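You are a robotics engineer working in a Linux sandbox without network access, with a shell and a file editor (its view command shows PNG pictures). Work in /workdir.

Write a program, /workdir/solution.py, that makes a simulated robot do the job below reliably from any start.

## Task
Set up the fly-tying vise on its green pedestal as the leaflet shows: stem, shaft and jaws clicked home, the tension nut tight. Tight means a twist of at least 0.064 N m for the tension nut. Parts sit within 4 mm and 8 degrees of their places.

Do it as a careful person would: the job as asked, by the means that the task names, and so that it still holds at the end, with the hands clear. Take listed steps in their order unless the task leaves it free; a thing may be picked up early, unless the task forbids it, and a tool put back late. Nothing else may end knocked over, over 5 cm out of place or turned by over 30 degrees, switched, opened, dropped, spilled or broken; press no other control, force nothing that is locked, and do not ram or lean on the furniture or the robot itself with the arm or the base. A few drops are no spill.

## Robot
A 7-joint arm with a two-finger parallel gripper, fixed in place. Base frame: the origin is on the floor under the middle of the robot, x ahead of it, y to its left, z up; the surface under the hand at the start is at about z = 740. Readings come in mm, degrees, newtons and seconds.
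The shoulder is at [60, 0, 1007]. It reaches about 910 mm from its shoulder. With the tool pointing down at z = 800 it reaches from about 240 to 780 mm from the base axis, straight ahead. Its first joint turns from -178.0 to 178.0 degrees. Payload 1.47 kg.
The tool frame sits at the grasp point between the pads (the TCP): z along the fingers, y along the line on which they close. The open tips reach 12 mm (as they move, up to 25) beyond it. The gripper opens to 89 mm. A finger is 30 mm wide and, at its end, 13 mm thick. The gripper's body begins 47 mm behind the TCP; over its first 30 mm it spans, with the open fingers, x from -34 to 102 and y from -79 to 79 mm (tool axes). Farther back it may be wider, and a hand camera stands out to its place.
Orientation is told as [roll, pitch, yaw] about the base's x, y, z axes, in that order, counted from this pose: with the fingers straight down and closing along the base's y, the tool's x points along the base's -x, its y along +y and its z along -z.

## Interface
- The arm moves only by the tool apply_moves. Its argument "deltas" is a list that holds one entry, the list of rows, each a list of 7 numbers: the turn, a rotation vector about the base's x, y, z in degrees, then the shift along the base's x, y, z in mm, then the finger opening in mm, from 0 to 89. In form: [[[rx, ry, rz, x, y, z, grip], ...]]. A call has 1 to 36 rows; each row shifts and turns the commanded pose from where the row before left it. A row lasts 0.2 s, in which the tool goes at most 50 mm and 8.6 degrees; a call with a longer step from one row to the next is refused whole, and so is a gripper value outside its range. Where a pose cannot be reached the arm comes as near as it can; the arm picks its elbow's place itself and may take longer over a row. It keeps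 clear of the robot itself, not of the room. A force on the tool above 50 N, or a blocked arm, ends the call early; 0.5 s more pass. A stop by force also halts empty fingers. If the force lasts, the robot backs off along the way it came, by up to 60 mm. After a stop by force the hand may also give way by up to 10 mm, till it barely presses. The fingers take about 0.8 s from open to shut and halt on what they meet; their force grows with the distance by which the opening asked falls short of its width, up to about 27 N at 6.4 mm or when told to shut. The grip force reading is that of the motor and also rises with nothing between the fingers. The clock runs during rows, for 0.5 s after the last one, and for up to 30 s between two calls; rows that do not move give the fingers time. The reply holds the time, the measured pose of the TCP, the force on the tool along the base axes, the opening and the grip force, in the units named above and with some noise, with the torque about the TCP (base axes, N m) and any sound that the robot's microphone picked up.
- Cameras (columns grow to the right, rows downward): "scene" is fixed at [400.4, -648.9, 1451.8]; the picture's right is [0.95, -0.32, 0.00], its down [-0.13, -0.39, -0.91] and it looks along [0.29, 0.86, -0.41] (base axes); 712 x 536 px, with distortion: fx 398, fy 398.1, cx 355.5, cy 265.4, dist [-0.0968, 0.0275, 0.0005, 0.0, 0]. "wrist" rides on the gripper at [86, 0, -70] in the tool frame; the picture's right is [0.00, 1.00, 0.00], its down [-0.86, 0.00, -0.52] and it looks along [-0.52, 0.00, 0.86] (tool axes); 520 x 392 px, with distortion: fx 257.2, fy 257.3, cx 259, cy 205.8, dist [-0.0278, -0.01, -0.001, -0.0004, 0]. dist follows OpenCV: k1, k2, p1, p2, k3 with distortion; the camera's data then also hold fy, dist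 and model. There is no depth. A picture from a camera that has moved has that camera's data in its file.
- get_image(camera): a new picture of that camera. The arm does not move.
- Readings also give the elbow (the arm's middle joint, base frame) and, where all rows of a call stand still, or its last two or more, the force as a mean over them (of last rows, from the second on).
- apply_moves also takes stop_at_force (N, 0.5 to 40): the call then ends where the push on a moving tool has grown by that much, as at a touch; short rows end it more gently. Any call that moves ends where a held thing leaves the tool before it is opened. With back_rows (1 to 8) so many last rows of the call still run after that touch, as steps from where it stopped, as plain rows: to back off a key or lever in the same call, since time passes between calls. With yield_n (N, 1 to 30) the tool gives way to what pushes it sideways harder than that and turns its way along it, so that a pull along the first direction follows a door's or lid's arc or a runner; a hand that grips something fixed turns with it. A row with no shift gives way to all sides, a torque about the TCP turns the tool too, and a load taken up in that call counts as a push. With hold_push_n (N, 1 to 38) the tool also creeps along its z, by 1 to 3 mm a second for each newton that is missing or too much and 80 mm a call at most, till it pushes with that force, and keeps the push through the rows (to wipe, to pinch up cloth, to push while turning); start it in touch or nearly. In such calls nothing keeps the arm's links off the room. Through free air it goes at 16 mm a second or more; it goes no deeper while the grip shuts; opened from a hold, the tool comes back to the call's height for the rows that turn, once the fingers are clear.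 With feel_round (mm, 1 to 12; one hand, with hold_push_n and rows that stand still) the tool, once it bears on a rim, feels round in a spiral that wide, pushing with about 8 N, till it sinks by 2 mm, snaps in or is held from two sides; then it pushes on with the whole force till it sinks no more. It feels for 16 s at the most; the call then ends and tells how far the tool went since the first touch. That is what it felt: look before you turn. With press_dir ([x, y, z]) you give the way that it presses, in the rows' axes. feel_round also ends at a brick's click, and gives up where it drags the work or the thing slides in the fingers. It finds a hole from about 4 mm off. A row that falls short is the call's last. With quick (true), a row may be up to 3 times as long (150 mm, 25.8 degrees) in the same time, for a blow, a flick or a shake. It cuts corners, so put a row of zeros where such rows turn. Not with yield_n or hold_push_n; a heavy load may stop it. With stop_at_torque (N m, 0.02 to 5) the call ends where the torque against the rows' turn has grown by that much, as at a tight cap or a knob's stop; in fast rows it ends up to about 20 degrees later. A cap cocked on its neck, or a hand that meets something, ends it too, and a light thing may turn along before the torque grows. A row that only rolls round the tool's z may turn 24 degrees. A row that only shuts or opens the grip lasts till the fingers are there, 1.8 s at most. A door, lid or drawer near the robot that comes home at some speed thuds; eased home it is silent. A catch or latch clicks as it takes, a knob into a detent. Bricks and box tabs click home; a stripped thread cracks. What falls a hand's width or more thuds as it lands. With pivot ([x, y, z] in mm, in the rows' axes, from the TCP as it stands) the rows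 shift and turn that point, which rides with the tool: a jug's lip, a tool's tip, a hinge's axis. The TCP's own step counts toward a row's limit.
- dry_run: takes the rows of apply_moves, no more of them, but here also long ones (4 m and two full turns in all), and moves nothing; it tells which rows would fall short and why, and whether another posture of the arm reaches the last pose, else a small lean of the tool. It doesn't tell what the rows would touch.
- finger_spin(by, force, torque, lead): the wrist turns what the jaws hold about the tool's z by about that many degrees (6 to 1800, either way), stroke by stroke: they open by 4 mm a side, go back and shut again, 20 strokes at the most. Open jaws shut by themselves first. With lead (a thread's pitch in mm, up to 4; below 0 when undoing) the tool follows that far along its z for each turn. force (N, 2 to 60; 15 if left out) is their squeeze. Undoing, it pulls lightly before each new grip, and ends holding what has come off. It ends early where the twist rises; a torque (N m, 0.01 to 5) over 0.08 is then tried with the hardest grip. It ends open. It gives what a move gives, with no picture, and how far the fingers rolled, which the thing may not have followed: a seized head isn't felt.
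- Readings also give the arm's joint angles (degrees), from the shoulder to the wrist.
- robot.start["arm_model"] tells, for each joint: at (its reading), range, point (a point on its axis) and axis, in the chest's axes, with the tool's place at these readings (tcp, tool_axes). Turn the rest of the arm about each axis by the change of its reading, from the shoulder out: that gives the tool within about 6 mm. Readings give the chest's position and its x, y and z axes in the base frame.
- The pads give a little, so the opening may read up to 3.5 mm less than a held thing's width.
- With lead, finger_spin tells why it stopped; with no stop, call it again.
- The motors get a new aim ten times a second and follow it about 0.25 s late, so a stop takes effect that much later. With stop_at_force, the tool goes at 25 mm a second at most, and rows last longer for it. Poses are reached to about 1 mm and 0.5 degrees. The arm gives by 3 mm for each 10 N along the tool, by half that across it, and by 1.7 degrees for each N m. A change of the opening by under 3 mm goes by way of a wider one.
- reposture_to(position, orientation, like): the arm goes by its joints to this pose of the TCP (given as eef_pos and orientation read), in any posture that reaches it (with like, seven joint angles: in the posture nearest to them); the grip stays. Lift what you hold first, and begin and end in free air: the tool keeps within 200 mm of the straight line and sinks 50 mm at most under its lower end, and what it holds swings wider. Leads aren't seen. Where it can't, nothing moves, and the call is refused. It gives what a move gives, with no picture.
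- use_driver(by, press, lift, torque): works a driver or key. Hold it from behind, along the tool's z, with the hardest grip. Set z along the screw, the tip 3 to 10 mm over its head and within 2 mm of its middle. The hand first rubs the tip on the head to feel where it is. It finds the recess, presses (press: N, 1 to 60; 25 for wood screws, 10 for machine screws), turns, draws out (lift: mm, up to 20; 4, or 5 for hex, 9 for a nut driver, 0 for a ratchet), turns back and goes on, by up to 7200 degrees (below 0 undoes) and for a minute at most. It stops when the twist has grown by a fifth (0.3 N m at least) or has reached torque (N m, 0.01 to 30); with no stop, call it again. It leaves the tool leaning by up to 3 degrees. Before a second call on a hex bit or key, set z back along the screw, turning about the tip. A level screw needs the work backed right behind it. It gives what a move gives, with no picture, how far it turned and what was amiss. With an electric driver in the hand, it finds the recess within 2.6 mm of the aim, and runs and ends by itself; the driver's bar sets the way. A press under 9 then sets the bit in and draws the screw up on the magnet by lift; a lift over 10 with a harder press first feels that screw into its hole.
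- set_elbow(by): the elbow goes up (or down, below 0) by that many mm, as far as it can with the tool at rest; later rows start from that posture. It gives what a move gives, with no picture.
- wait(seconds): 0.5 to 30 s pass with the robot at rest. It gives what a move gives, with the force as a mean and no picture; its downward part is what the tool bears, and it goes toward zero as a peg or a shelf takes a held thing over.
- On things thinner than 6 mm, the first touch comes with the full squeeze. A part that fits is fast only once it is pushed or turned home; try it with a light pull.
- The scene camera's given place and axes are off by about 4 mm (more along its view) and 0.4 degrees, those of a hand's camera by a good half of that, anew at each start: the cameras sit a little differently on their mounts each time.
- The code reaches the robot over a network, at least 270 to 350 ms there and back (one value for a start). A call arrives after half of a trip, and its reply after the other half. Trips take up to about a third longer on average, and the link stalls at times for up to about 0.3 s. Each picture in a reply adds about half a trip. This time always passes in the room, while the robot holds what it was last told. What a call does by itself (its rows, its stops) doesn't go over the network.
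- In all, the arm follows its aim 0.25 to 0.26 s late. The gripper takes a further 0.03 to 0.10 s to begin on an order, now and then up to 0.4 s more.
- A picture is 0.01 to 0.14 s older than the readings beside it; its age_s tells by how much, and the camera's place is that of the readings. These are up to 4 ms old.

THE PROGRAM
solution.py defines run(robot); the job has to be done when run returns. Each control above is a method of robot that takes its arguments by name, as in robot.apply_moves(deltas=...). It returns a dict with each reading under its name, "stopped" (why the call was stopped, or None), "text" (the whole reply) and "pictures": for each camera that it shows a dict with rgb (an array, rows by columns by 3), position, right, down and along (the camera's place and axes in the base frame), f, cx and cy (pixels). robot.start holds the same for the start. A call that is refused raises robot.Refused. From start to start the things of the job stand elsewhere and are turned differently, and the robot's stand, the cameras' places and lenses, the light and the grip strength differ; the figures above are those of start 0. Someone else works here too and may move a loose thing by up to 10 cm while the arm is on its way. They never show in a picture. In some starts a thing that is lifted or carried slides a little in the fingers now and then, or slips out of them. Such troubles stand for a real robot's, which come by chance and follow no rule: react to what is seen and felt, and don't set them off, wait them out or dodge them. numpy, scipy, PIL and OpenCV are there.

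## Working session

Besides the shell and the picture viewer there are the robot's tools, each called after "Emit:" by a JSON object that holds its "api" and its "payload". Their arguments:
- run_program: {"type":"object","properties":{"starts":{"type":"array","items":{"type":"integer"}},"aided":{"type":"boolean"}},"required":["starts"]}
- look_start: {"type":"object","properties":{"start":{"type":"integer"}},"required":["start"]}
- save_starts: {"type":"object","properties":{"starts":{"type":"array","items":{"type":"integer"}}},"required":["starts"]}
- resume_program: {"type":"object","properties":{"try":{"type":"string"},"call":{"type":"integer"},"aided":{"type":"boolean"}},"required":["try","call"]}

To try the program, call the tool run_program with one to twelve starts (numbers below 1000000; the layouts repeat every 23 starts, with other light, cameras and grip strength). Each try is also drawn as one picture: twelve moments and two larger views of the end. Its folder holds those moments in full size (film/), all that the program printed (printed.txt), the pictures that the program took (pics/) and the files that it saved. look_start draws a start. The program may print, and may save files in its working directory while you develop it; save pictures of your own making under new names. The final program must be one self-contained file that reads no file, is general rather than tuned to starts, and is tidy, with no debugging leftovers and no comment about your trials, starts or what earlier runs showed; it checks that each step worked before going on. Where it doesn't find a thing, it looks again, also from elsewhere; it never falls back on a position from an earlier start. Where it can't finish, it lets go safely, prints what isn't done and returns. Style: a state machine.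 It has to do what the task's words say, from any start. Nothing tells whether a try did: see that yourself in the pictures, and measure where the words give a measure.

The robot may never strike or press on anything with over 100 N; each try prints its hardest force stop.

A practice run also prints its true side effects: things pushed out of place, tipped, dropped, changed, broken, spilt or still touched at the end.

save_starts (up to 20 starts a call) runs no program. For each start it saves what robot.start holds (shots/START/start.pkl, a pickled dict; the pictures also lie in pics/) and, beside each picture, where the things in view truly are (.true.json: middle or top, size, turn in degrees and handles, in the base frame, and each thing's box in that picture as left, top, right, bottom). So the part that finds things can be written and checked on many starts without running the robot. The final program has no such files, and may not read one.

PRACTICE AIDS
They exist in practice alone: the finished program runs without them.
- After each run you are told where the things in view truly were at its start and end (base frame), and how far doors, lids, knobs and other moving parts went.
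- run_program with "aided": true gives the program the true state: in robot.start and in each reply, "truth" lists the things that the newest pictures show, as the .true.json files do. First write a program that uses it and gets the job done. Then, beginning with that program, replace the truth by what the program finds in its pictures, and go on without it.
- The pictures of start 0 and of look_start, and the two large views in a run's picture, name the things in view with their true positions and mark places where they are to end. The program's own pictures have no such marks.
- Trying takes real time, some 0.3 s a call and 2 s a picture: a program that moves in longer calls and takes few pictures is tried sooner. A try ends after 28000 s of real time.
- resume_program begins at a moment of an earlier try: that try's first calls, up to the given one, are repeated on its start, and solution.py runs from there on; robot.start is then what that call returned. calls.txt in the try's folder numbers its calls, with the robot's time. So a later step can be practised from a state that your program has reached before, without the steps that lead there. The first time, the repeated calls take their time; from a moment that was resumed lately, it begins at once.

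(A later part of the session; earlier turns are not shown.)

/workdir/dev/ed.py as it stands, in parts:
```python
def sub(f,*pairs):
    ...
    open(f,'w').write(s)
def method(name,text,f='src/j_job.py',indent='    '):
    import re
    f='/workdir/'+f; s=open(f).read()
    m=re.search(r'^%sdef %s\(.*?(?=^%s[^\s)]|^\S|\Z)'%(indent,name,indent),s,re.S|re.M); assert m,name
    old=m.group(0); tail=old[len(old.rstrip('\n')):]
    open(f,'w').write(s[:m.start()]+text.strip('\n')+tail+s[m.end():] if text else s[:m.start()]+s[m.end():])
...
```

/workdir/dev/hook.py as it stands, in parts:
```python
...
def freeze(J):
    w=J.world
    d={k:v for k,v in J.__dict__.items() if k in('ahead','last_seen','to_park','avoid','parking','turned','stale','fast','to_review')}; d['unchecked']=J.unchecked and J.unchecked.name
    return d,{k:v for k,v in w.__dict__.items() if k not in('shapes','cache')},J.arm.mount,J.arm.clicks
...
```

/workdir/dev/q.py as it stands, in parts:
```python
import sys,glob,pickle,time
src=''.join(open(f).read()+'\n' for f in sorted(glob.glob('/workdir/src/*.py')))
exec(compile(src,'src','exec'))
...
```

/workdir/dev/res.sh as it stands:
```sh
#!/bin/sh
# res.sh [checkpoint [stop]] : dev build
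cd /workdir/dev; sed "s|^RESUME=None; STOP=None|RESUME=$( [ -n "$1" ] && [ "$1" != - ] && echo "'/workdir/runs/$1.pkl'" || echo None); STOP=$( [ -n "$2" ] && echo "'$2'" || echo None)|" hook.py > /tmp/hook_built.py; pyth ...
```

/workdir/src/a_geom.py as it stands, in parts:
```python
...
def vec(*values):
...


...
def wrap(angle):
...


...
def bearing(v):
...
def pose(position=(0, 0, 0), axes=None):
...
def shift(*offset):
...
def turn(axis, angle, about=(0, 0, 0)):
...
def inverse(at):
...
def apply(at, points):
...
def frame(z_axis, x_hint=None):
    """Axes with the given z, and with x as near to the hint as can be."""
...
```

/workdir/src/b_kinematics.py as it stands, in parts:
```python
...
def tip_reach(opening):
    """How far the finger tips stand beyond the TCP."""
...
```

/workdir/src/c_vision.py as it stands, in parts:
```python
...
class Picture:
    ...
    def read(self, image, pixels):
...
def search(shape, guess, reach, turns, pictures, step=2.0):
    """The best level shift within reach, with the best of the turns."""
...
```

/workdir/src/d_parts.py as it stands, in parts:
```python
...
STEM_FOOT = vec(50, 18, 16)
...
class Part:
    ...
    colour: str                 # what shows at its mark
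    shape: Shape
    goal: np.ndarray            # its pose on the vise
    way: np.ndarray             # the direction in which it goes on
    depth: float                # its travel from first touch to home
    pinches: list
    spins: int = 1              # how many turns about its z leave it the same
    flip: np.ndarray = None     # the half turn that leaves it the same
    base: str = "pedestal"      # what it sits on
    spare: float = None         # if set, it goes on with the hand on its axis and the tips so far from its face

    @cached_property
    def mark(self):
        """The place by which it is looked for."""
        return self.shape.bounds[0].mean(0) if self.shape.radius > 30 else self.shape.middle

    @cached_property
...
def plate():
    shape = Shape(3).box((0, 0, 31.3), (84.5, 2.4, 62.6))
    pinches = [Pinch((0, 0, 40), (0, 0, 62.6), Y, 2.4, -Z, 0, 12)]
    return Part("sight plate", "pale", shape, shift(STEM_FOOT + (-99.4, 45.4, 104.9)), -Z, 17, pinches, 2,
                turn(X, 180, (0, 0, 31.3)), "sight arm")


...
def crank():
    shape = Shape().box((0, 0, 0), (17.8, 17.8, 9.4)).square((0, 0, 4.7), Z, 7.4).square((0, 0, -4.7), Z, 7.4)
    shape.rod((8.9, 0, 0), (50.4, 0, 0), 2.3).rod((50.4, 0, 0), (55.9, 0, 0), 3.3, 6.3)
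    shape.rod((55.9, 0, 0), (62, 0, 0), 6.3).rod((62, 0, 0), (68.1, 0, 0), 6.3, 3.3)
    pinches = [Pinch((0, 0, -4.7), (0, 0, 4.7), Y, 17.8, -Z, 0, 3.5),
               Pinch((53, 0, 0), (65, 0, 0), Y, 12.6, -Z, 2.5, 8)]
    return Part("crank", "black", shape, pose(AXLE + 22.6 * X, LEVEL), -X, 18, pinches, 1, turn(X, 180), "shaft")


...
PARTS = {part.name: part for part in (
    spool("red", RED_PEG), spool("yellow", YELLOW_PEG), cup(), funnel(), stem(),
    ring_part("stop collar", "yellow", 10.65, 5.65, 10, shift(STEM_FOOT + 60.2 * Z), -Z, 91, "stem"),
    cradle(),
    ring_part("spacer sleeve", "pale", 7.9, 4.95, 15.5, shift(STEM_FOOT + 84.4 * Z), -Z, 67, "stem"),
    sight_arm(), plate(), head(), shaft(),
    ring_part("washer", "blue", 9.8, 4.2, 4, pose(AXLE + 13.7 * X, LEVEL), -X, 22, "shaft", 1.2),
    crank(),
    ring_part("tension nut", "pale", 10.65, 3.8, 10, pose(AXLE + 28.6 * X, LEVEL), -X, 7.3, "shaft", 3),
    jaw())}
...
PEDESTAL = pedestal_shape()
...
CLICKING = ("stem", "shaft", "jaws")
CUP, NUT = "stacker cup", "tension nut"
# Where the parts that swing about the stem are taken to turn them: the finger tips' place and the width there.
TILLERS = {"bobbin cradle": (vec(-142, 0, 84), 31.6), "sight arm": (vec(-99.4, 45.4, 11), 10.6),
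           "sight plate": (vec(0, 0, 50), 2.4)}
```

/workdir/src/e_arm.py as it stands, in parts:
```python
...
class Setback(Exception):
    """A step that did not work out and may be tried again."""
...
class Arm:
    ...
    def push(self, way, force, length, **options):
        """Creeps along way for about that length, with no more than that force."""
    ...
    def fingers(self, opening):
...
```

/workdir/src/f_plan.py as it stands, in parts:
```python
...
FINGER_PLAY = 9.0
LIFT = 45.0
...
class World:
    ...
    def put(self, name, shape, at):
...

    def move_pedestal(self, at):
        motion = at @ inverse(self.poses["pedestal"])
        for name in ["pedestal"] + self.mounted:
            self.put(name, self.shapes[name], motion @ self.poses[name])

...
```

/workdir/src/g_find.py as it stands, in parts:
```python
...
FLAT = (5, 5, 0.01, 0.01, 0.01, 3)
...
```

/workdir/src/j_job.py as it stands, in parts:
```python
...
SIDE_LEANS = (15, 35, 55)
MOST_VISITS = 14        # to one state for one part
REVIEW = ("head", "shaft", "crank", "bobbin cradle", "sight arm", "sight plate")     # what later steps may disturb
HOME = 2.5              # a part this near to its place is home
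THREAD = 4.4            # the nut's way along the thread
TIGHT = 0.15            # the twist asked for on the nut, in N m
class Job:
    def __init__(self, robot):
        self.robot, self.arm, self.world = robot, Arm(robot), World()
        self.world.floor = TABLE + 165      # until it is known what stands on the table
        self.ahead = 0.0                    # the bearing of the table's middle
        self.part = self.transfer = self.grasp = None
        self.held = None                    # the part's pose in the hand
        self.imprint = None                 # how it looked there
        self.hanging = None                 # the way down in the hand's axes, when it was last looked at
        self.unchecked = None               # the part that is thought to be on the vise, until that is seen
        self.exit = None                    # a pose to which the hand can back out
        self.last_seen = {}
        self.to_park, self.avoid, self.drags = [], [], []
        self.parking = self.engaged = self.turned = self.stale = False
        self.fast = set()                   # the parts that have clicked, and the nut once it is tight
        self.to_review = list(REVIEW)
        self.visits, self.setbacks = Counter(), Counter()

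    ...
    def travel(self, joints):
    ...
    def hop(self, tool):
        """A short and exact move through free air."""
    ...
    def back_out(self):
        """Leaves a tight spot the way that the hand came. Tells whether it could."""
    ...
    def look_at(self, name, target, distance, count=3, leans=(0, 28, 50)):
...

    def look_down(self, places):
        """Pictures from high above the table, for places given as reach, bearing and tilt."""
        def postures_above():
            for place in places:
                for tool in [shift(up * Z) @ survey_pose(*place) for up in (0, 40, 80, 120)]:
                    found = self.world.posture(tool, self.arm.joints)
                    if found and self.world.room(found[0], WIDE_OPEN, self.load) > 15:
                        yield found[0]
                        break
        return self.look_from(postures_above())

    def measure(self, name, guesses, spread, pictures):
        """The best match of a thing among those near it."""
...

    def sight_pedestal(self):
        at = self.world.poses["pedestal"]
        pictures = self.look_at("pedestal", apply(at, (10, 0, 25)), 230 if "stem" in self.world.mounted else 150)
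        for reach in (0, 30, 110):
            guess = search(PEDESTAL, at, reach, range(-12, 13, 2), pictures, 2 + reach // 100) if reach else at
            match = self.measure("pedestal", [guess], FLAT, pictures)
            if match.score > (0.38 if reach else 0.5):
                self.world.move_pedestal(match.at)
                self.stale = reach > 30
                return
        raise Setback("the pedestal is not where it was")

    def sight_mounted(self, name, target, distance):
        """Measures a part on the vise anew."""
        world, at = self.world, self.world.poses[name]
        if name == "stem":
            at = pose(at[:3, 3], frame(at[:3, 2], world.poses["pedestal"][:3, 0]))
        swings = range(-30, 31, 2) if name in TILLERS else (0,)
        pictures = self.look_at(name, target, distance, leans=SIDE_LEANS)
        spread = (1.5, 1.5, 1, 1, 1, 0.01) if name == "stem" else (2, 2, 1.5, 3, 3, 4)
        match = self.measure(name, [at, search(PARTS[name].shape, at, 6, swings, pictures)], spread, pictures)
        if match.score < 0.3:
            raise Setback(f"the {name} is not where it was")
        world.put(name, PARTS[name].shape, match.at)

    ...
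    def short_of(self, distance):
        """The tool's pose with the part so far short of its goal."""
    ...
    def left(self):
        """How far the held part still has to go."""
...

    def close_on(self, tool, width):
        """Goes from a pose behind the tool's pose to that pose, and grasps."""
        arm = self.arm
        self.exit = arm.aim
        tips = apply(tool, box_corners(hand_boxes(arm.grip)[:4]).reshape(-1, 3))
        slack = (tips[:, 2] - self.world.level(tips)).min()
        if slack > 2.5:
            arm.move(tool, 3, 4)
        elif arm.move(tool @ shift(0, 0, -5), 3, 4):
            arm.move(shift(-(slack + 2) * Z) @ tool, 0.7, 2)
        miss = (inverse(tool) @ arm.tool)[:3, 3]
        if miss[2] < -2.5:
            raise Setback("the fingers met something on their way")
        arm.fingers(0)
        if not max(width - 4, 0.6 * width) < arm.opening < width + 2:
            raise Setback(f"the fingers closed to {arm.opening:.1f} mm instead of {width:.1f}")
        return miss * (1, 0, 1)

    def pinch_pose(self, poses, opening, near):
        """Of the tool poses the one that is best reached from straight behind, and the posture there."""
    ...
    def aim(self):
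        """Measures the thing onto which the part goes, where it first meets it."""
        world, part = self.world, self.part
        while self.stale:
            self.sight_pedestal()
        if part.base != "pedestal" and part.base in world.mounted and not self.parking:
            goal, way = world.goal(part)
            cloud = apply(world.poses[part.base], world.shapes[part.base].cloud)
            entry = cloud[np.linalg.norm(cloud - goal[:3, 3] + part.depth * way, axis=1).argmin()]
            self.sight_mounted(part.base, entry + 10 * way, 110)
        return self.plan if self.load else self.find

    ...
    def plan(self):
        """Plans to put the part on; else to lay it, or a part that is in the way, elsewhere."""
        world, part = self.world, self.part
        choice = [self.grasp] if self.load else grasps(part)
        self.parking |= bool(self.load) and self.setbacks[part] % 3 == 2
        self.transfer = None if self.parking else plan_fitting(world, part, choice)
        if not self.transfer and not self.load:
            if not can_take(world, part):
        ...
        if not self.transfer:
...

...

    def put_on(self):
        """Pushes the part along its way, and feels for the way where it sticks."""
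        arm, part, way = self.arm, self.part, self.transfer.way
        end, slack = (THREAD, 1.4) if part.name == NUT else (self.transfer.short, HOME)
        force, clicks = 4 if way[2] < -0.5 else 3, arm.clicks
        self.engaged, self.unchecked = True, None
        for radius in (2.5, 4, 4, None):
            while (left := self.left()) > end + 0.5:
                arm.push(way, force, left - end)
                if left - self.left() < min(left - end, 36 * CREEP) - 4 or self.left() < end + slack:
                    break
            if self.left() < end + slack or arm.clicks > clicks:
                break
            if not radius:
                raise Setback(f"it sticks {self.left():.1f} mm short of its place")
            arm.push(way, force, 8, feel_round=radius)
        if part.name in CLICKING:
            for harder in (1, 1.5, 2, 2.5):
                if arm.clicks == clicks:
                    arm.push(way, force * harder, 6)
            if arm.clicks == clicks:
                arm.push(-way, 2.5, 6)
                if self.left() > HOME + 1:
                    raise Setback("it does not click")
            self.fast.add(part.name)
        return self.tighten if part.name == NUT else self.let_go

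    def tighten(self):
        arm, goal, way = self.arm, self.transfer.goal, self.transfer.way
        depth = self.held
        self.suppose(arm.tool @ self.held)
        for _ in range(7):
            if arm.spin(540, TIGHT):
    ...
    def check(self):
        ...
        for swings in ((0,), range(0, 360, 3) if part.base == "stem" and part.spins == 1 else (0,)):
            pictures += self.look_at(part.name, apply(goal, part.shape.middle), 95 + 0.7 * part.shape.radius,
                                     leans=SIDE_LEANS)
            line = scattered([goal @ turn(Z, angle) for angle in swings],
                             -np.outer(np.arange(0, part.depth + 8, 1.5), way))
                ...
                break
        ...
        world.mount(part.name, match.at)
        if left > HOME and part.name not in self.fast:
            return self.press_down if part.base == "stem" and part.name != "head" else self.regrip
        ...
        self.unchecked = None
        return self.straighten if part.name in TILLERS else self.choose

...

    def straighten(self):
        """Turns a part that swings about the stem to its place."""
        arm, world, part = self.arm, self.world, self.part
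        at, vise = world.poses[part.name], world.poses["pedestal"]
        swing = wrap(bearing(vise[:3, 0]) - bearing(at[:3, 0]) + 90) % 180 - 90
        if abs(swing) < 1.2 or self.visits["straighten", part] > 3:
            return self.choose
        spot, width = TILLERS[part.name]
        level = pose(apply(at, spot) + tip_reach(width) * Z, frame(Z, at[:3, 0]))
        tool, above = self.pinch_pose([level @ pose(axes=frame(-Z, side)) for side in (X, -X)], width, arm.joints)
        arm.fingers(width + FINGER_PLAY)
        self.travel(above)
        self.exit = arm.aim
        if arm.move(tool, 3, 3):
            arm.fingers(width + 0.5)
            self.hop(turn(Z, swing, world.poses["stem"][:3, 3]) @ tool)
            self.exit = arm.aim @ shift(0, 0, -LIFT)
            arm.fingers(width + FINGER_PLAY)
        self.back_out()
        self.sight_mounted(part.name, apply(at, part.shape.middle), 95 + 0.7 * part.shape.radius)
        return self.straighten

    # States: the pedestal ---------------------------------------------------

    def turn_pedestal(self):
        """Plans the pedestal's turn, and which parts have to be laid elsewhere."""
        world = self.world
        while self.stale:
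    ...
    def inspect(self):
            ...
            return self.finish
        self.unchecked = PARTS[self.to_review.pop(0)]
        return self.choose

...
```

```bash
cd /workdir/dev && cat > /tmp/e1.py <<'E'
exec(open('/workdir/dev/ed.py').read())
sub('src/d_parts.py',
 'shift(STEM_FOOT + (-99.4, 45.4, 104.9)), -Z, 17, pinches','shift(STEM_FOOT + (-99.4, 45.4, 107.7)), -Z, 14.2, pinches',
 'pinches, 1, turn(X, 180), "shaft")','pinches, 1, turn(X, 180), "head")',
 '-X, 22, "shaft", 1.2)','-X, 22, "head", 1.2)',
 '-X, 7.3, "shaft", 3)','-X, 7.3, "head", 3)',
 'CUP, NUT = "stacker cup", "tension nut"','CUP, CRADLE, SIGHT_ARM, PLATE, NUT = "stacker cup", "bobbin cradle", "sight arm", "sight plate", "tension nut"',
 '''TILLERS = {"bobbin cradle": (vec(-142, 0, 84), 31.6), "sight arm": (vec(-99.4, 45.4, 11), 10.6),
           "sight plate": (vec(0, 0, 50), 2.4)}''','''TILLERS = {CRADLE: (vec(-142, 0, 75), 31.6), SIGHT_ARM: (vec(-99.4, 45.4, 11), 10.6), PLATE: (vec(0, 0, 48), 2.4)}''',
 'base: str = "pedestal"      # what it sits on','base: str = "pedestal"      # the thing that sets its place')
method('move_pedestal','''
    def move(self, name, at):
        """Moves a thing, and with it all that is mounted on it."""
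        motion = at @ inverse(self.poses[name])
        self.put(name, self.shapes[name], at)
        for other in self.mounted:
            if PARTS[other].base == name:
                self.move(other, motion @ self.poses[other])
''','src/f_plan.py')
import re,glob
for f in glob.glob('/workdir/src/*.py'):
    s=open(f).read(); t=s.replace('move_pedestal(','move("pedestal", ')
    if s!=t: open(f,'w').write(t)
method('sight_pedestal','''
    def sight_pedestal(self):
        """Measures the pedestal anew; after a setback from farther off, with the parts that may have swung."""
        world, at = self.world, self.world.poses["pedestal"]
        swinging = [name for name in (CRADLE, SIGHT_ARM) if name in world.mounted and self.stale]
        distance = 310 if swinging else 230 if "stem" in world.mounted else 150
        pictures = self.look_at("pedestal", apply(at, (10, 0, 25)), distance)
        for reach in (0, 30, 110):
            guess = search(PEDESTAL, at, reach, range(-12, 13, 2), pictures, 2 + reach // 100) if reach else at
            match = self.measure("pedestal", [guess], FLAT, pictures)
            if match.score > (0.38 if reach else 0.5):
                break
        else:
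            raise Setback("the pedestal is not where it was")
        world.move("pedestal", match.at)
        self.stale = reach > 30
        for name in swinging:
            guess = search(PARTS[name].shape, world.poses[name], 0, range(0, 360, 2), pictures)
            match = self.measure(name, [world.poses[name], guess], (0.1, 0.1, 0.1, 0.1, 0.1, 3), pictures)
            if match.score > 0.33:
                world.move(name, match.at)
''')
method('sight_mounted','''
    def sight_mounted(self, name, target=None):
        """Measures a part on the vise anew: as a whole, or from close by at one place."""
        world, shape, at = self.world, PARTS[name].shape, self.world.poses[name]
        if name == "stem":
            at = pose(at[:3, 3], frame(at[:3, 2], world.poses["pedestal"][:3, 0]))
        pictures = self.look_beside(PARTS[name], at) if target is None else self.look_at(name, target, 110, 3, SIDE_LEANS)
        guesses = [at, search(shape, at, 6, range(-30, 31, 2) if name in TILLERS else (0,), pictures)]
        match = self.measure(name, guesses, (1.5, 1.5, 1, 1, 1, 0.01) if name == "stem" else (2, 2, 1.5, 3, 3, 4), pictures)
        if match.score < 0.3:
            raise Setback(f"the {name} is not where it was")
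        world.move(name, match.at)
''')
sub('src/j_job.py',
'''    def look_down(self, places):''','''    def look_beside(self, part, at):
        """Pictures of the whole of a part on the vise."""
        return self.look_at(part.name, apply(at, part.shape.middle), 95 + 0.7 * part.shape.radius, 3, SIDE_LEANS)

    def look_down(self, places):''',
'self.sight_mounted(part.base, entry + 10 * way, 110)','self.sight_mounted(part.base, entry + 10 * way)',
'''REVIEW = ("head", "shaft", "crank", "bobbin cradle", "sight arm", "sight plate")     # what later steps may disturb''',
'''REVIEW = ("stacker funnel", "head", CRADLE, PLATE)      # what later steps may disturb''',
'self.parking = self.engaged = self.turned = self.stale = False','self.parking = self.engaged = self.turned = self.stale = self.reviewing = False',
'self.parking |= bool(self.load) and self.setbacks[part] % 3 == 2','self.parking |= bool(self.load) and self.setbacks[part] % 3 == 2 and part.name != PLATE',
'''        self.unchecked = PARTS[self.to_review.pop(0)]
''','''        self.unchecked, self.reviewing = PARTS[self.to_review.pop(0)], True
''',
'''    def close_on(self, tool, width):''','''    def press(self, force, end):
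        """Pushes the held part until it is so near to its goal, or comes no farther."""
        before = np.inf
        while end + 0.5 < (left := self.left()) < before - 0.7:
            self.arm.push(self.transfer.way, force, left - end)
            before = left

    def close_on(self, tool, width):''',
'THREAD = 4.4 ','THREAD = 4.7 ')
method('put_on','''
    def put_on(self):
        """Pushes the part along its way. Where it sticks, the hand feels round for the way; the
        plate, whose clip would swing along with that, is lifted and tried a little to the side."""
        arm, part, way = self.arm, self.part, self.transfer.way
        end, slack = (THREAD, 1.4) if part.name == NUT else (self.transfer.short, HOME)
        force, clicks = 4 if way[2] < -0.5 else 3, arm.clicks
        self.engaged, self.unchecked = True, None
        for radius, aside in ((2.5, 0.9), (4, -0.9), (4, 1.8), (5, -1.8), (0, 0)):
            self.press(force, end)
            if self.left() < -2 * HOME:
                raise Setback("it went past its place")
            if self.left() < end + slack or arm.clicks > clicks:
                break
            if not radius:
                raise Setback(f"it sticks {self.left():.1f} mm short of its place")
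            if part.name == PLATE:
                arm.move(shift((self.left() - part.depth - 3) * way) @ arm.aim, 2, 5)
                self.hop(self.short_of(part.depth + 3) @ shift(aside * Y))
            else:
                arm.push(way, force, 8, feel_round=radius)
        if part.name in CLICKING:
            for harder in (1, 1.5, 2, 2.5):
                if arm.clicks == clicks:
                    arm.push(way, force * harder, 6)
            if arm.clicks == clicks:
                arm.push(-way, 2.5, 6)
                if self.left() > HOME + 1:
                    raise Setback("it does not click")
            self.fast.add(part.name)
        return self.tighten if part.name == NUT else self.let_go
''')
sub('src/j_job.py',
'''        self.sight_pedestal()
        goal, way = world.goal(part)
        for swings in''','''        self.sight_pedestal()
        if part.base in TILLERS:
            self.sight_mounted(part.base)
        goal, way = world.goal(part)
        for swings in''',
'''            pictures += self.look_at(part.name, apply(goal, part.shape.middle), 95 + 0.7 * part.shape.radius,
                                     leans=SIDE_LEANS)
''','''            pictures += self.look_beside(part, goal)
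''',
'''        if left > HOME and part.name not in self.fast:''','''        if left > HOME * (1 + self.reviewing) and part.name not in self.fast:''',
'''        self.unchecked = None
        return self.straighten if part.name in TILLERS else self.choose
''','''        self.unchecked = part if part.name in TILLERS else None
        return self.straighten if self.unchecked else self.choose
''')
method('straighten','''
    def straighten(self):
        """Turns a part that swings about the stem to its place."""
        arm, world, part = self.arm, self.world, self.part
        name = SIGHT_ARM if part.name == PLATE else part.name
        swing = wrap(bearing(world.poses["pedestal"][:3, 0]) - bearing(world.poses[name][:3, 0]))
        if abs(swing) < 1 + 0.2 * self.visits["straighten", part]:
            self.unchecked = None
            return self.choose
        at, (spot, width) = world.poses[part.name], TILLERS[part.name]
        level = pose(apply(at, spot) + tip_reach(width) * Z, frame(Z, at[:3, 0]))
        tool, above = self.pinch_pose([level @ pose(axes=frame(-Z, side)) for side in (X, -X)], width, arm.joints)
        arm.fingers(width + FINGER_PLAY)
        self.travel(above)
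        self.exit = arm.aim
        if arm.move(tool, 3, 3):
            arm.fingers(width + 0.5)
            count = int(abs(swing) / 6) + 1
            for share in np.arange(1, count + 1) / count:
                arm.move(turn(Z, swing * share, world.poses["stem"][:3, 3]) @ tool, 3, 5)
            world.move(name, arm.tool @ inverse(tool) @ world.poses[name])
            self.exit = arm.aim @ shift(0, 0, -LIFT)
            arm.fingers(width + FINGER_PLAY)
        self.back_out()
        self.sight_mounted(name)
        return self.straighten
''')
E
python /tmp/e1.py && grep -n "move_pedestal" *.py | head; sed -i "s/'fast','to_review')/'fast','to_review','reviewing')/" hook.py; cat t_sim.py t_d.py; sed -n 1,60p ../src/a_geom.py | head -5; grep -n "def hand_boxes" -A32 ../src/*.py | cut -d- -f3- | head -50
```

```text
t_sim.py:18:                w.move_pedestal(at)
from wl import *
import sys
def desc(T):
    tool=T.at@T.grasp.tool; return 'g%.1f c%.1f l%.0f/%.0f%s'%(T.grasp.cost,T.cost,angle_between(tool[:3,2],-Z),angle_between((T.goal@T.grasp.tool)[:3,2],-Z),' s%d'%T.short if T.short else '')
def park(w,n,avoid,out):
    t=time.time();T=plan_parking(w,PARTS[n],avoid); out.append('PARK %s %s %.0fs'%(n,desc(T) if T else 'FAIL',time.time()-t))
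    if T: w.put(n,PARTS[n].shape,T.goal)
for s in map(int,sys.argv[1:]):
    w=loadworld(s); out=[]; t0=time.time()
    for n,p in PARTS.items():
        if n=='stem':
            t=time.time(); D=plan_drags(w)
            if D is None: out.append('NO DRAG PLAN %.0fs'%(time.time()-t))
            else:
                steps,block=D; at=steps[-1][1] if steps else w.poses['pedestal']; line=at[:3,3]-SHOULDER
                out.append('DRAG %s ->r%.0f a%.0f %.0fs'%(''.join('S' if h is AT_SOCKET else 'R' for h,_ in steps),norm(line[:2]),wrap(bearing(at[:3,0])-bearing(line)),time.time()-t))
                for b in block: park(w,b,[w.poses['pedestal']]+[a for _,a in steps],out)
                w.move_pedestal(at)
            for b in list(awkward_parts(w,w.poses['pedestal'],[m for m in PARTS if m not in HOLDERS])): park(w,b,[w.poses['pedestal']],out)
        t=time.time(); T=plan_fitting(w,p)
        if not T and not can_take(w,p):
            b=blocker(w,p); out.append('blocker %s %.0fs'%(b,time.time()-t))
            if b: park(w,b,[w.poses['pedestal']],out); T=plan_fitting(w,p)
        if not T:
            park(w,n,[w.poses['pedestal']],out); T=plan_fitting(w,p)
        if not T or T.cost>1.5 or time.time()-t>5 or '-v' in sys.argv[0] or s==1: out.append('%s %s %.0fs'%(n,desc(T) if T else 'FAIL',time.time()-t))
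        w.mount(n,w.goal(p)[0])
    print(s,'%.0fs'%(time.time()-t0),' | '.join(out),flush=True)
from wl import *
import sys,collections
np.set_printoptions(suppress=True,precision=1,linewidth=200)
def why(w,tool,width):
    if tool[2,2]>.02 or abs(tool[2,1])>.6: return 'dir'
    if not len(postures(tool)): return 'ik'
    for b in (0,12,28,45):
        t=tool@shift(0,0,-b)
        if w.hand_room(t,width+9)<0:
            for n in w.poses:
                v=w.copy(); v.drop(n)
                if v.hand_room(t,width+9)>=0: return 'hit '+n
            return 'floor/many'
    if not w.posture(tool): return 'arm'
    return 'ok' if pick_posture(w,tool,width,np.zeros(3)) else 'line'
for s,n in ((9,'red spool'),(13,'shaft'),(14,'shaft'),(16,'washer')):
    w=loadworld(s); p=PARTS[n]; C=collections.defaultdict(collections.Counter); at=w.poses[n]
    print(s,n,at[:3,3],'x rel bearing',wrap(bearing(at[:3,0])-bearing(at[:3,3]-SHOULDER)))
    for g in grasps(p):
        for t in p.twins:
            tool=at@t@g.tool; r=why(w,tool,g.width)
            if r not in('dir','ik'): C[round(angle_between(tool[:3,2],-Z))][r]+=1
    for k in sorted(C): print('  ',k,dict(C[k]))
import copy
import heapq
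from collections import Counter
from contextlib import suppress
from dataclasses import dataclass, replace
../src/b_kinematics.py:108:def hand_boxes(opening):
    """The hand as boxes in the tool frame: rows of low and high corners. The
    first four are the pads and their backs."""
    tip, half = tip_reach(opening), opening / 2
    fingers = [(-15, half, tip - 38, 15, half + 6, tip), (-15, half + 6, tip - 45, 15, half + 13, tip - 8),
               (-15, half, -50, 15, half + 27, tip - 38)]
    mirrored = [(x0, -y1, z0, x1, -y0, z1) for x0, y0, z0, x1, y1, z1 in fingers]
    body = [(-15, -84, -90, 15, 84, -45), (-37, -52, -150, 37, 52, -47), (-52, -35, -125, -30, 35, -80),
            (30, -18, -110, 114, 18, -62)]
    return np.array(fingers[:2] + mirrored[:2] + [fingers[2], mirrored[2]] + body, float).reshape(-1, 2, 3)


def box_distances(boxes, points):
    """Signed distances, boxes by points."""
    outside = np.maximum(boxes[:, None, 0] - points, points - boxes[:, None, 1])
    return np.linalg.norm(np.maximum(outside, 0), axis=2) + np.minimum(outside.max(2), 0)


def box_corners(boxes):
    choice = np.array([(i, j, k) for i in (0, 1) for j in (0, 1) for k in (0, 1)])
    return boxes[:, choice, np.arange(3)]
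```

```bash
cd /workdir/dev && cat > /tmp/e2.py <<'E'
exec(open('/workdir/dev/ed.py').read())
sub('src/j_job.py','''                arm.move(turn(Z, swing * share, world.poses["stem"][:3, 3]) @ tool, 3, 5)
''','''                if not arm.move(turn(Z, swing * share, world.poses["stem"][:3, 3]) @ tool, 3, 5):
                    break
''')
E
python /tmp/e2.py; ./res.sh; cd ..; python -c "
import solution"
```

```text
RESUME=None; STOP=None
```

Emit:
{"api": "run_program", "payload": {"starts": [1,2,5,6,10,3], "aided": true}}

```text
start 1: the program ran to its end; ended at 4344 s after 2053 calls; force stops 0; side effects: none; picture: runs/041_start1/film.png
truly, at the start (base frame, mm): vise pedestal middle [545.0, 237.0, 759.0], turned -135.0 degrees; thread spool middle [175.0, 629.0, 754.0], turned -150.0 degrees; thread spool middle [109.0, 578.0, 754.0], turned -67.0 degrees; stacker cup middle [696.0, 139.0, 764.0], turned 168.0 degrees; stacker funnel middle [463.0, 118.0, 758.0], turned 6.0 degrees; stop collar middle [60.0, 395.0, 745.0], turned -35.0 degrees; bobbin cradle middle [341.0, 209.0, 784.0], turned -32.0 degrees; spacer sleeve middle [382.0, 302.0, 748.0], turned 158.0 degrees; sight plate arm middle [401.0, 468.0, 756.0], turned -174.0 degrees; sight plate middle [303.0, 535.0, 779.0], turned -46.0 degrees; vise head middle [647.0, 148.0, 769.0], turned -134.0 degrees; friction washer middle [687.0, -1.0, 750.0], turned 45.0 degrees; crank handle middle [632.0, -114.0, 752.0], turned 85.0 degrees; vise stem middle [243.0, 582.0, 824.0], turned -46.0 degrees; rotary shaft middle [740.0, 58.0, 770.0], turned -134.0 degrees; tension nut middle [597.0, 22.0, 761.0], turned -44.0 degrees
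truly, at the end (base frame, mm): vise pedestal middle [588.0, 271.0, 759.0], turned -126.0 degrees; thread spool middle [573.0, 308.0, 770.0], turned -179.0 degrees; thread spool middle [550.0, 276.0, 770.0], turned -113.0 degrees; stacker cup middle [598.0, 340.0, 772.0], turned -176.0 degrees; stacker funnel middle [598.0, 340.0, 782.0], turned 4.0 degrees; stop collar middle [542.0, 171.0, 766.0], turned 161.0 degrees; bobbin cradle middle [623.0, 199.0, 773.0], turned 163.0 degrees; spacer sleeve middle [552.0, 196.0, 776.0], turned 49.0 degrees; sight plate arm middle [619.0, 212.0, 770.0], turned 170.0 degrees; sight plate middle [683.0, 31.0, 758.0], turned 73.0 degrees; vise head middle [627.0, 291.0, 767.0], turned 43.0 degrees; crank handle middle [616.0, 334.0, 771.0], turned -127.0 degrees; vise stem middle [545.0, 181.0, 770.0], turned 155.0 degrees; rotary shaft middle [635.0, 281.0, 765.0], turned 63.0 degrees; tension nut middle [597.0, 310.0, 767.0], turned 70.0 degrees; vise jaw middle [623.0, 68.0, 768.0], turned -134.0 degrees
shaft: it does not click
shaft: it does not click
shaft: it does not click
shaft: it does not click
shaft: it does not click
shaft: it does not click
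tension nut: the arm took another posture
tension nut: the arm took another posture
tension nut: the arm took another posture
tension nut: the arm took another posture
tension nut: the arm took another posture
tension nut: it is not on the vise
tension nut: the head is not where it was
tension nut: the head is not where it was
tension nut: the head is not where it was
tension nut: the head is not where it was
tension nut: the head is not where it was
tension nut: the head is not where it was
tension nut: the head is not where it was
tension nut: the head is not where it was
tension nut: the head is not where it was
Not done: tension nut, jaws.
calls 2052 t 4343 cpu 155 real 3419

start 2: the program ran to its end; ended at 2361 s after 1333 calls; force stops 0; side effects: none; picture: runs/041_start2/film.png
truly, at the start (base frame, mm): vise pedestal middle [512.0, -35.0, 759.0], turned -6.0 degrees; thread spool middle [289.0, 455.0, 754.0], turned -110.0 degrees; thread spool middle [263.0, 116.0, 754.0], turned 118.0 degrees; stacker cup middle [468.0, 82.0, 756.0], turned 149.0 degrees; stacker funnel middle [312.0, -118.0, 758.0], turned 23.0 degrees; stop collar middle [598.0, 186.0, 745.0], turned -120.0 degrees; bobbin cradle middle [360.0, 259.0, 792.0], turned -90.0 degrees; spacer sleeve middle [560.0, 111.0, 748.0], turned 55.0 degrees; sight plate arm middle [322.0, 5.0, 751.0], turned 168.0 degrees; sight plate middle [500.0, 304.0, 779.0], turned -90.0 degrees; vise head middle [524.0, -246.0, 769.0], turned 168.0 degrees; friction washer middle [452.0, -328.0, 750.0], turned -66.0 degrees; crank handle middle [298.0, -375.0, 754.0], turned -168.0 degrees; vise stem middle [490.0, 379.0, 824.0], turned -90.0 degrees; rotary shaft middle [498.0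, -372.0, 770.0], turned 168.0 degrees; tension nut middle [391.0, -270.0, 761.0], turned -102.0 degrees
truly, at the end (base frame, mm): vise pedestal middle [469.0, -17.0, 759.0], turned -84.0 degrees; thread spool middle [433.0, 1.0, 770.0], turned 98.0 degrees; thread spool middle [438.0, -38.0, 770.0], turned -7.0 degrees; stacker cup middle [431.0, 42.0, 772.0], turned 36.0 degrees; stacker funnel middle [431.0, 42.0, 782.0], turned -42.0 degrees; stop collar middle [493.0, -64.0, 821.0], turned -145.0 degrees; bobbin cradle middle [486.0, 5.0, 869.0], turned -84.0 degrees; spacer sleeve middle [493.0, -64.0, 849.0], turned 36.0 degrees; sight plate arm middle [507.0, -8.0, 864.0], turned -83.0 degrees; sight plate middle [526.0, 43.0, 890.0], turned -83.0 degrees; vise head middle [493.0, -63.0, 912.0], turned -175.0 degrees; friction washer middle [451.0, -328.0, 750.0], turned -66.0 degrees; crank handle middle [298.0, -375.0, 754.0], turned -168.0 degrees; vise stem middle [493.0, -64.0, 832.0], turned -173.0 degrees; tension nut middle [391.0, -270.0, 761.0], turned -102.0 degrees; vise jaw middle [444.0, -268.0, 768.0], turned 168.0 degrees
stem: the pedestal does not slide
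sight arm: the arm refused a move (it found no way there; nothing moved)
sight arm: there is no place to look from
shaft: it does not click
shaft: it does not click
shaft: it does not click
shaft: it does not click
shaft: it does not click
shaft: it does not click
shaft: it does not click
shaft: it does not click
shaft: it does not click
shaft: it does not click
shaft: it does not click
Not done: shaft, washer, crank, tension nut, jaws.
calls 1326 t 2360 cpu 117 real 1945

start 5: the program ran to its end; ended at 3151 s after 1811 calls; force stops 0; side effects: none; picture: runs/041_start5/film.png
truly, at the start (base frame, mm): vise pedestal middle [485.0, 440.0, 759.0], turned 142.0 degrees; thread spool middle [329.0, 550.0, 762.0], turned -160.0 degrees; thread spool middle [113.0, 601.0, 762.0], turned 84.0 degrees; stacker cup middle [608.0, 67.0, 764.0], turned -69.0 degrees; stacker funnel middle [459.0, 123.0, 758.0], turned -77.0 degrees; stop collar middle [133.0, 467.0, 753.0], turned -106.0 degrees; bobbin cradle middle [354.0, 310.0, 784.0], turned 147.0 degrees; spacer sleeve middle [342.0, 726.0, 748.0], turned -163.0 degrees; sight plate arm middle [43.0, 681.0, 751.0], turned 163.0 degrees; sight plate middle [293.0, 625.0, 779.0], turned -49.0 degrees; vise head middle [683.0, 312.0, 769.0], turned -150.0 degrees; friction washer middle [590.0, 297.0, 750.0], turned 158.0 degrees; crank handle middle [722.0, 106.0, 751.0], turned -153.0 degrees; vise stem middle [236.0, 676.0, 824.0], turned -49.0 degrees; rotary shaft middle [748.0, 201.0, 770.0], turned -150.0 degrees; tension nut middle [601.0, 205.0, 761.0], turned -60.0 degrees
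truly, at the end (base frame, mm): vise pedestal middle [478.0, 424.0, 759.0], turned 154.0 degrees; thread spool middle [512.0, 445.0, 770.0], turned -156.0 degrees; thread spool middle [477.0, 462.0, 770.0], turned 70.0 degrees; stacker cup middle [549.0, 426.0, 772.0], turned 3.0 degrees; stacker funnel middle [549.0, 426.0, 782.0], turned -42.0 degrees; stop collar middle [426.0, 429.0, 821.0], turned -142.0 degrees; bobbin cradle middle [489.0, 400.0, 869.0], turned 155.0 degrees; spacer sleeve middle [425.0, 429.0, 849.0], turned -160.0 degrees; sight plate arm middle [466.0, 387.0, 864.0], turned 155.0 degrees; sight plate middle [498.0, 345.0, 890.0], turned -25.0 degrees; vise head middle [427.0, 428.0, 912.0], turned 66.0 degrees; friction washer middle [411.0, 436.0, 919.0], turned 61.0 degrees; crank handle middle [317.0, 444.0, 746.0], turned 127.0 degrees; vise stem middle [425.0, 429.0, 832.0], turned -115.0 degrees; rotary shaft middle [446.0, 420.0, 904.0], turned 66.0 degrees; tension nut middle [601.0, 205.0, 761.0], turned -60.0 degrees
shaft: it does not click
shaft: it does not click
washer: the fingers closed to 0.0 mm instead of 19.6
crank: the pedestal is not where it was
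crank: it is not on the vise
crank: the hand has no room for it
crank: the hand has no room for it
crank: the hand has no room for it
crank: the hand has no room for it
crank: the hand has no room for it
crank: the hand has no room for it
crank: the hand has no room for it
crank: the hand has no room for it
crank: the hand has no room for it
crank: the hand has no room for it
crank: the hand has no room for it
crank: the hand has no room for it
Not done: crank, tension nut, jaws.
calls 1811 t 3150 cpu 183 real 1947

start 6: the program ran to its end; ended at 3007 s after 1805 calls; force stops 0; side effects: none; picture: runs/041_start6/film.png
truly, at the start (base frame, mm): vise pedestal middle [502.0, 327.0, 759.0], turned -64.0 degrees; thread spool middle [349.0, 383.0, 754.0], turned -37.0 degrees; thread spool middle [296.0, 329.0, 754.0], turned -89.0 degrees; stacker cup middle [355.0, 203.0, 756.0], turned -13.0 degrees; stacker funnel middle [602.0, 393.0, 758.0], turned 153.0 degrees; stop collar middle [413.0, 244.0, 745.0], turned 23.0 degrees; bobbin cradle middle [255.0, 697.0, 784.0], turned -44.0 degrees; spacer sleeve middle [198.0, 593.0, 756.0], turned -131.0 degrees; sight plate arm middle [400.0, 709.0, 751.0], turned 47.0 degrees; sight plate middle [283.0, 608.0, 779.0], turned -45.0 degrees; vise head middle [616.0, 201.0, 769.0], turned -125.0 degrees; friction washer middle [286.0, 242.0, 742.0], turned -140.0 degrees; crank handle middle [436.0, 153.0, 746.0], turned 103.0 degrees; vise stem middle [223.0, 654.0, 824.0], turned -45.0 degrees; rotary shaft middle [722.0, 126.0, 770.0], turned -125.0 degrees; tension nut middle [585.0, 70.0, 761.0], turned -35.0 degrees
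truly, at the end (base frame, mm): vise pedestal middle [502.0, 327.0, 759.0], turned -64.0 degrees; thread spool middle [461.0, 332.0, 770.0], turned -54.0 degrees; thread spool middle [479.0, 296.0, 770.0], turned -120.0 degrees; stacker cup middle [446.0, 369.0, 772.0], turned -5.0 degrees; stacker funnel middle [446.0, 368.0, 782.0], turned 155.0 degrees; bobbin cradle middle [509.0, 352.0, 869.0], turned -64.0 degrees; sight plate arm middle [534.0, 348.0, 864.0], turned -63.0 degrees; sight plate middle [534.0, 402.0, 890.0], turned -63.0 degrees; vise head middle [539.0, 291.0, 912.0], turned -153.0 degrees; crank handle middle [618.0, 210.0, 754.0], turned 134.0 degrees; rotary shaft middle [529.0, 311.0, 904.0], turned -154.0 degrees; tension nut middle [585.0, 70.0, 761.0], turned -35.0 degrees; vise jaw middle [605.0, 119.0, 768.0], turned -125.0 degrees; head parts board middle [637.0, 82.0, 764.0], turned -35.0 degrees; stem parts board middle [223.0, 520.0, 754.0], turned -45.0 degrees
shaft: it does not click
shaft: it does not click
shaft: it does not click
shaft: it does not click
crank: it is not on the vise
crank: it is not on the vise
crank: it is not on the vise
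crank: the fingers met something on their way
crank: it is not on the vise
crank: no clear way for the arm
crank: it is not on the vise
Not done: crank, tension nut, jaws.
calls 1803 t 3006 cpu 154 real 1918

start 10: the program ran to its end; ended at 2070 s after 1174 calls; force stops 0; side effects: none; picture: runs/041_start10/film.png
truly, at the start (base frame, mm): vise pedestal middle [430.0, -84.0, 759.0], turned 79.0 degrees; thread spool middle [331.0, 391.0, 754.0], turned -94.0 degrees; thread spool middle [483.0, 422.0, 754.0], turned 91.0 degrees; stacker cup middle [307.0, -249.0, 756.0], turned 133.0 degrees; stacker funnel middle [405.0, -412.0, 766.0], turned -83.0 degrees; stop collar middle [302.0, 199.0, 753.0], turned 22.0 degrees; bobbin cradle middle [588.0, -91.0, 784.0], turned 66.0 degrees; spacer sleeve middle [606.0, 122.0, 748.0], turned 173.0 degrees; sight plate arm middle [463.0, 99.0, 756.0], turned 94.0 degrees; sight plate middle [530.0, 230.0, 779.0], turned -90.0 degrees; vise head middle [580.0, -244.0, 769.0], turned -172.0 degrees; friction washer middle [558.0, -343.0, 750.0], turned -32.0 degrees; crank handle middle [294.0, -174.0, 746.0], turned -58.0 degrees; vise stem middle [520.0, 305.0, 824.0], turned -90.0 degrees; rotary shaft middle [598.0, -372.0, 770.0], turned -172.0 degrees; tension nut middle [463.0, -312.0, 761.0], turned -82.0 degrees
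truly, at the end (base frame, mm): vise pedestal middle [495.0, -79.0, 759.0], turned 77.0 degrees; thread spool middle [523.0, -109.0, 770.0], turned -149.0 degrees; thread spool middle [532.0, -70.0, 770.0], turned 43.0 degrees; stacker cup middle [511.0, -148.0, 772.0], turned -133.0 degrees; stacker funnel middle [512.0, -148.0, 782.0], turned -44.0 degrees; stop collar middle [488.0, -27.0, 821.0], turned 1.0 degrees; bobbin cradle middle [473.0, -95.0, 869.0], turned 78.0 degrees; spacer sleeve middle [489.0, -27.0, 849.0], turned 159.0 degrees; sight plate arm middle [457.0, -76.0, 864.0], turned 78.0 degrees; sight plate middle [423.0, -118.0, 890.0], turned -102.0 degrees; vise head middle [488.0, -28.0, 912.0], turned -14.0 degrees; friction washer middle [558.0, -343.0, 750.0], turned -32.0 degrees; crank handle middle [294.0, -174.0, 746.0], turned -58.0 degrees; vise stem middle [489.0, -27.0, 832.0], turned -103.0 degrees; rotary shaft middle [295.0, -408.0, 750.0], turned 170.0 degrees; tension nut middle [463.0, -312.0, 761.0], turned -82.0 degrees
table: the pedestal is not where it was
stacker cup: it slipped out of the fingers
shaft: it does not click
shaft: it does not click
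shaft: it does not click
shaft: it does not click
shaft: it does not click
shaft: it does not click
shaft: it does not click
Not done: shaft, washer, crank, tension nut, jaws.
calls 1174 t 2070 cpu 112 real 1558

start 3: the program ran to its end; ended at 2758 s after 1548 calls; force stops 0; side effects: none; picture: runs/041_start3/film.png
truly, at the start (base frame, mm): vise pedestal middle [484.0, 348.0, 759.0], turned -115.0 degrees; thread spool middle [85.0, 608.0, 754.0], turned 56.0 degrees; thread spool middle [345.0, 498.0, 762.0], turned 65.0 degrees; stacker cup middle [469.0, 131.0, 756.0], turned -133.0 degrees; stacker funnel middle [435.0, 170.0, 758.0], turned -108.0 degrees; stop collar middle [150.0, 707.0, 745.0], turned 122.0 degrees; bobbin cradle middle [349.0, 236.0, 784.0], turned 98.0 degrees; spacer sleeve middle [221.0, 602.0, 756.0], turned -40.0 degrees; sight plate arm middle [46.0, 431.0, 751.0], turned -44.0 degrees; sight plate middle [307.0, 609.0, 779.0], turned -50.0 degrees; vise head middle [666.0, 199.0, 769.0], turned -139.0 degrees; friction washer middle [696.0, -51.0, 750.0], turned 148.0 degrees; crank handle middle [750.0, 197.0, 750.0], turned 103.0 degrees; vise stem middle [251.0, 660.0, 824.0], turned -50.0 degrees; rotary shaft middle [751.0, 102.0, 770.0], turned -139.0 degrees; tension nut middle [606.0, 79.0, 761.0], turned -49.0 degrees
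truly, at the end (base frame, mm): vise pedestal middle [491.0, 348.0, 759.0], turned -110.0 degrees; thread spool middle [467.0, 381.0, 770.0], turned 10.0 degrees; thread spool middle [453.0, 343.0, 770.0], turned 60.0 degrees; stacker cup middle [483.0, 418.0, 772.0], turned -95.0 degrees; stacker funnel middle [483.0, 418.0, 782.0], turned -93.0 degrees; stop collar middle [491.0, 295.0, 821.0], turned 64.0 degrees; bobbin cradle middle [514.0, 361.0, 869.0], turned -110.0 degrees; spacer sleeve middle [490.0, 295.0, 849.0], turned -91.0 degrees; sight plate arm middle [529.0, 339.0, 864.0], turned -110.0 degrees; sight plate middle [569.0, 377.0, 890.0], turned -110.0 degrees; vise head middle [491.0, 296.0, 912.0], turned 160.0 degrees; friction washer middle [485.0, 280.0, 920.0], turned 161.0 degrees; crank handle middle [483.0, 274.0, 949.0], turned -21.0 degrees; vise stem middle [491.0, 295.0, 832.0], turned -110.0 degrees; rotary shaft middle [493.0, 303.0, 905.0], turned 160.0 degrees; tension nut middle [479.0, 264.0, 920.0], turned -20.0 degrees
shaft: it does not click
shaft: it does not click
shaft: it does not click
shaft: it does not click
shaft: it does not click
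The vise is set up.
calls 1548 t 2757 cpu 111 real 1900
```

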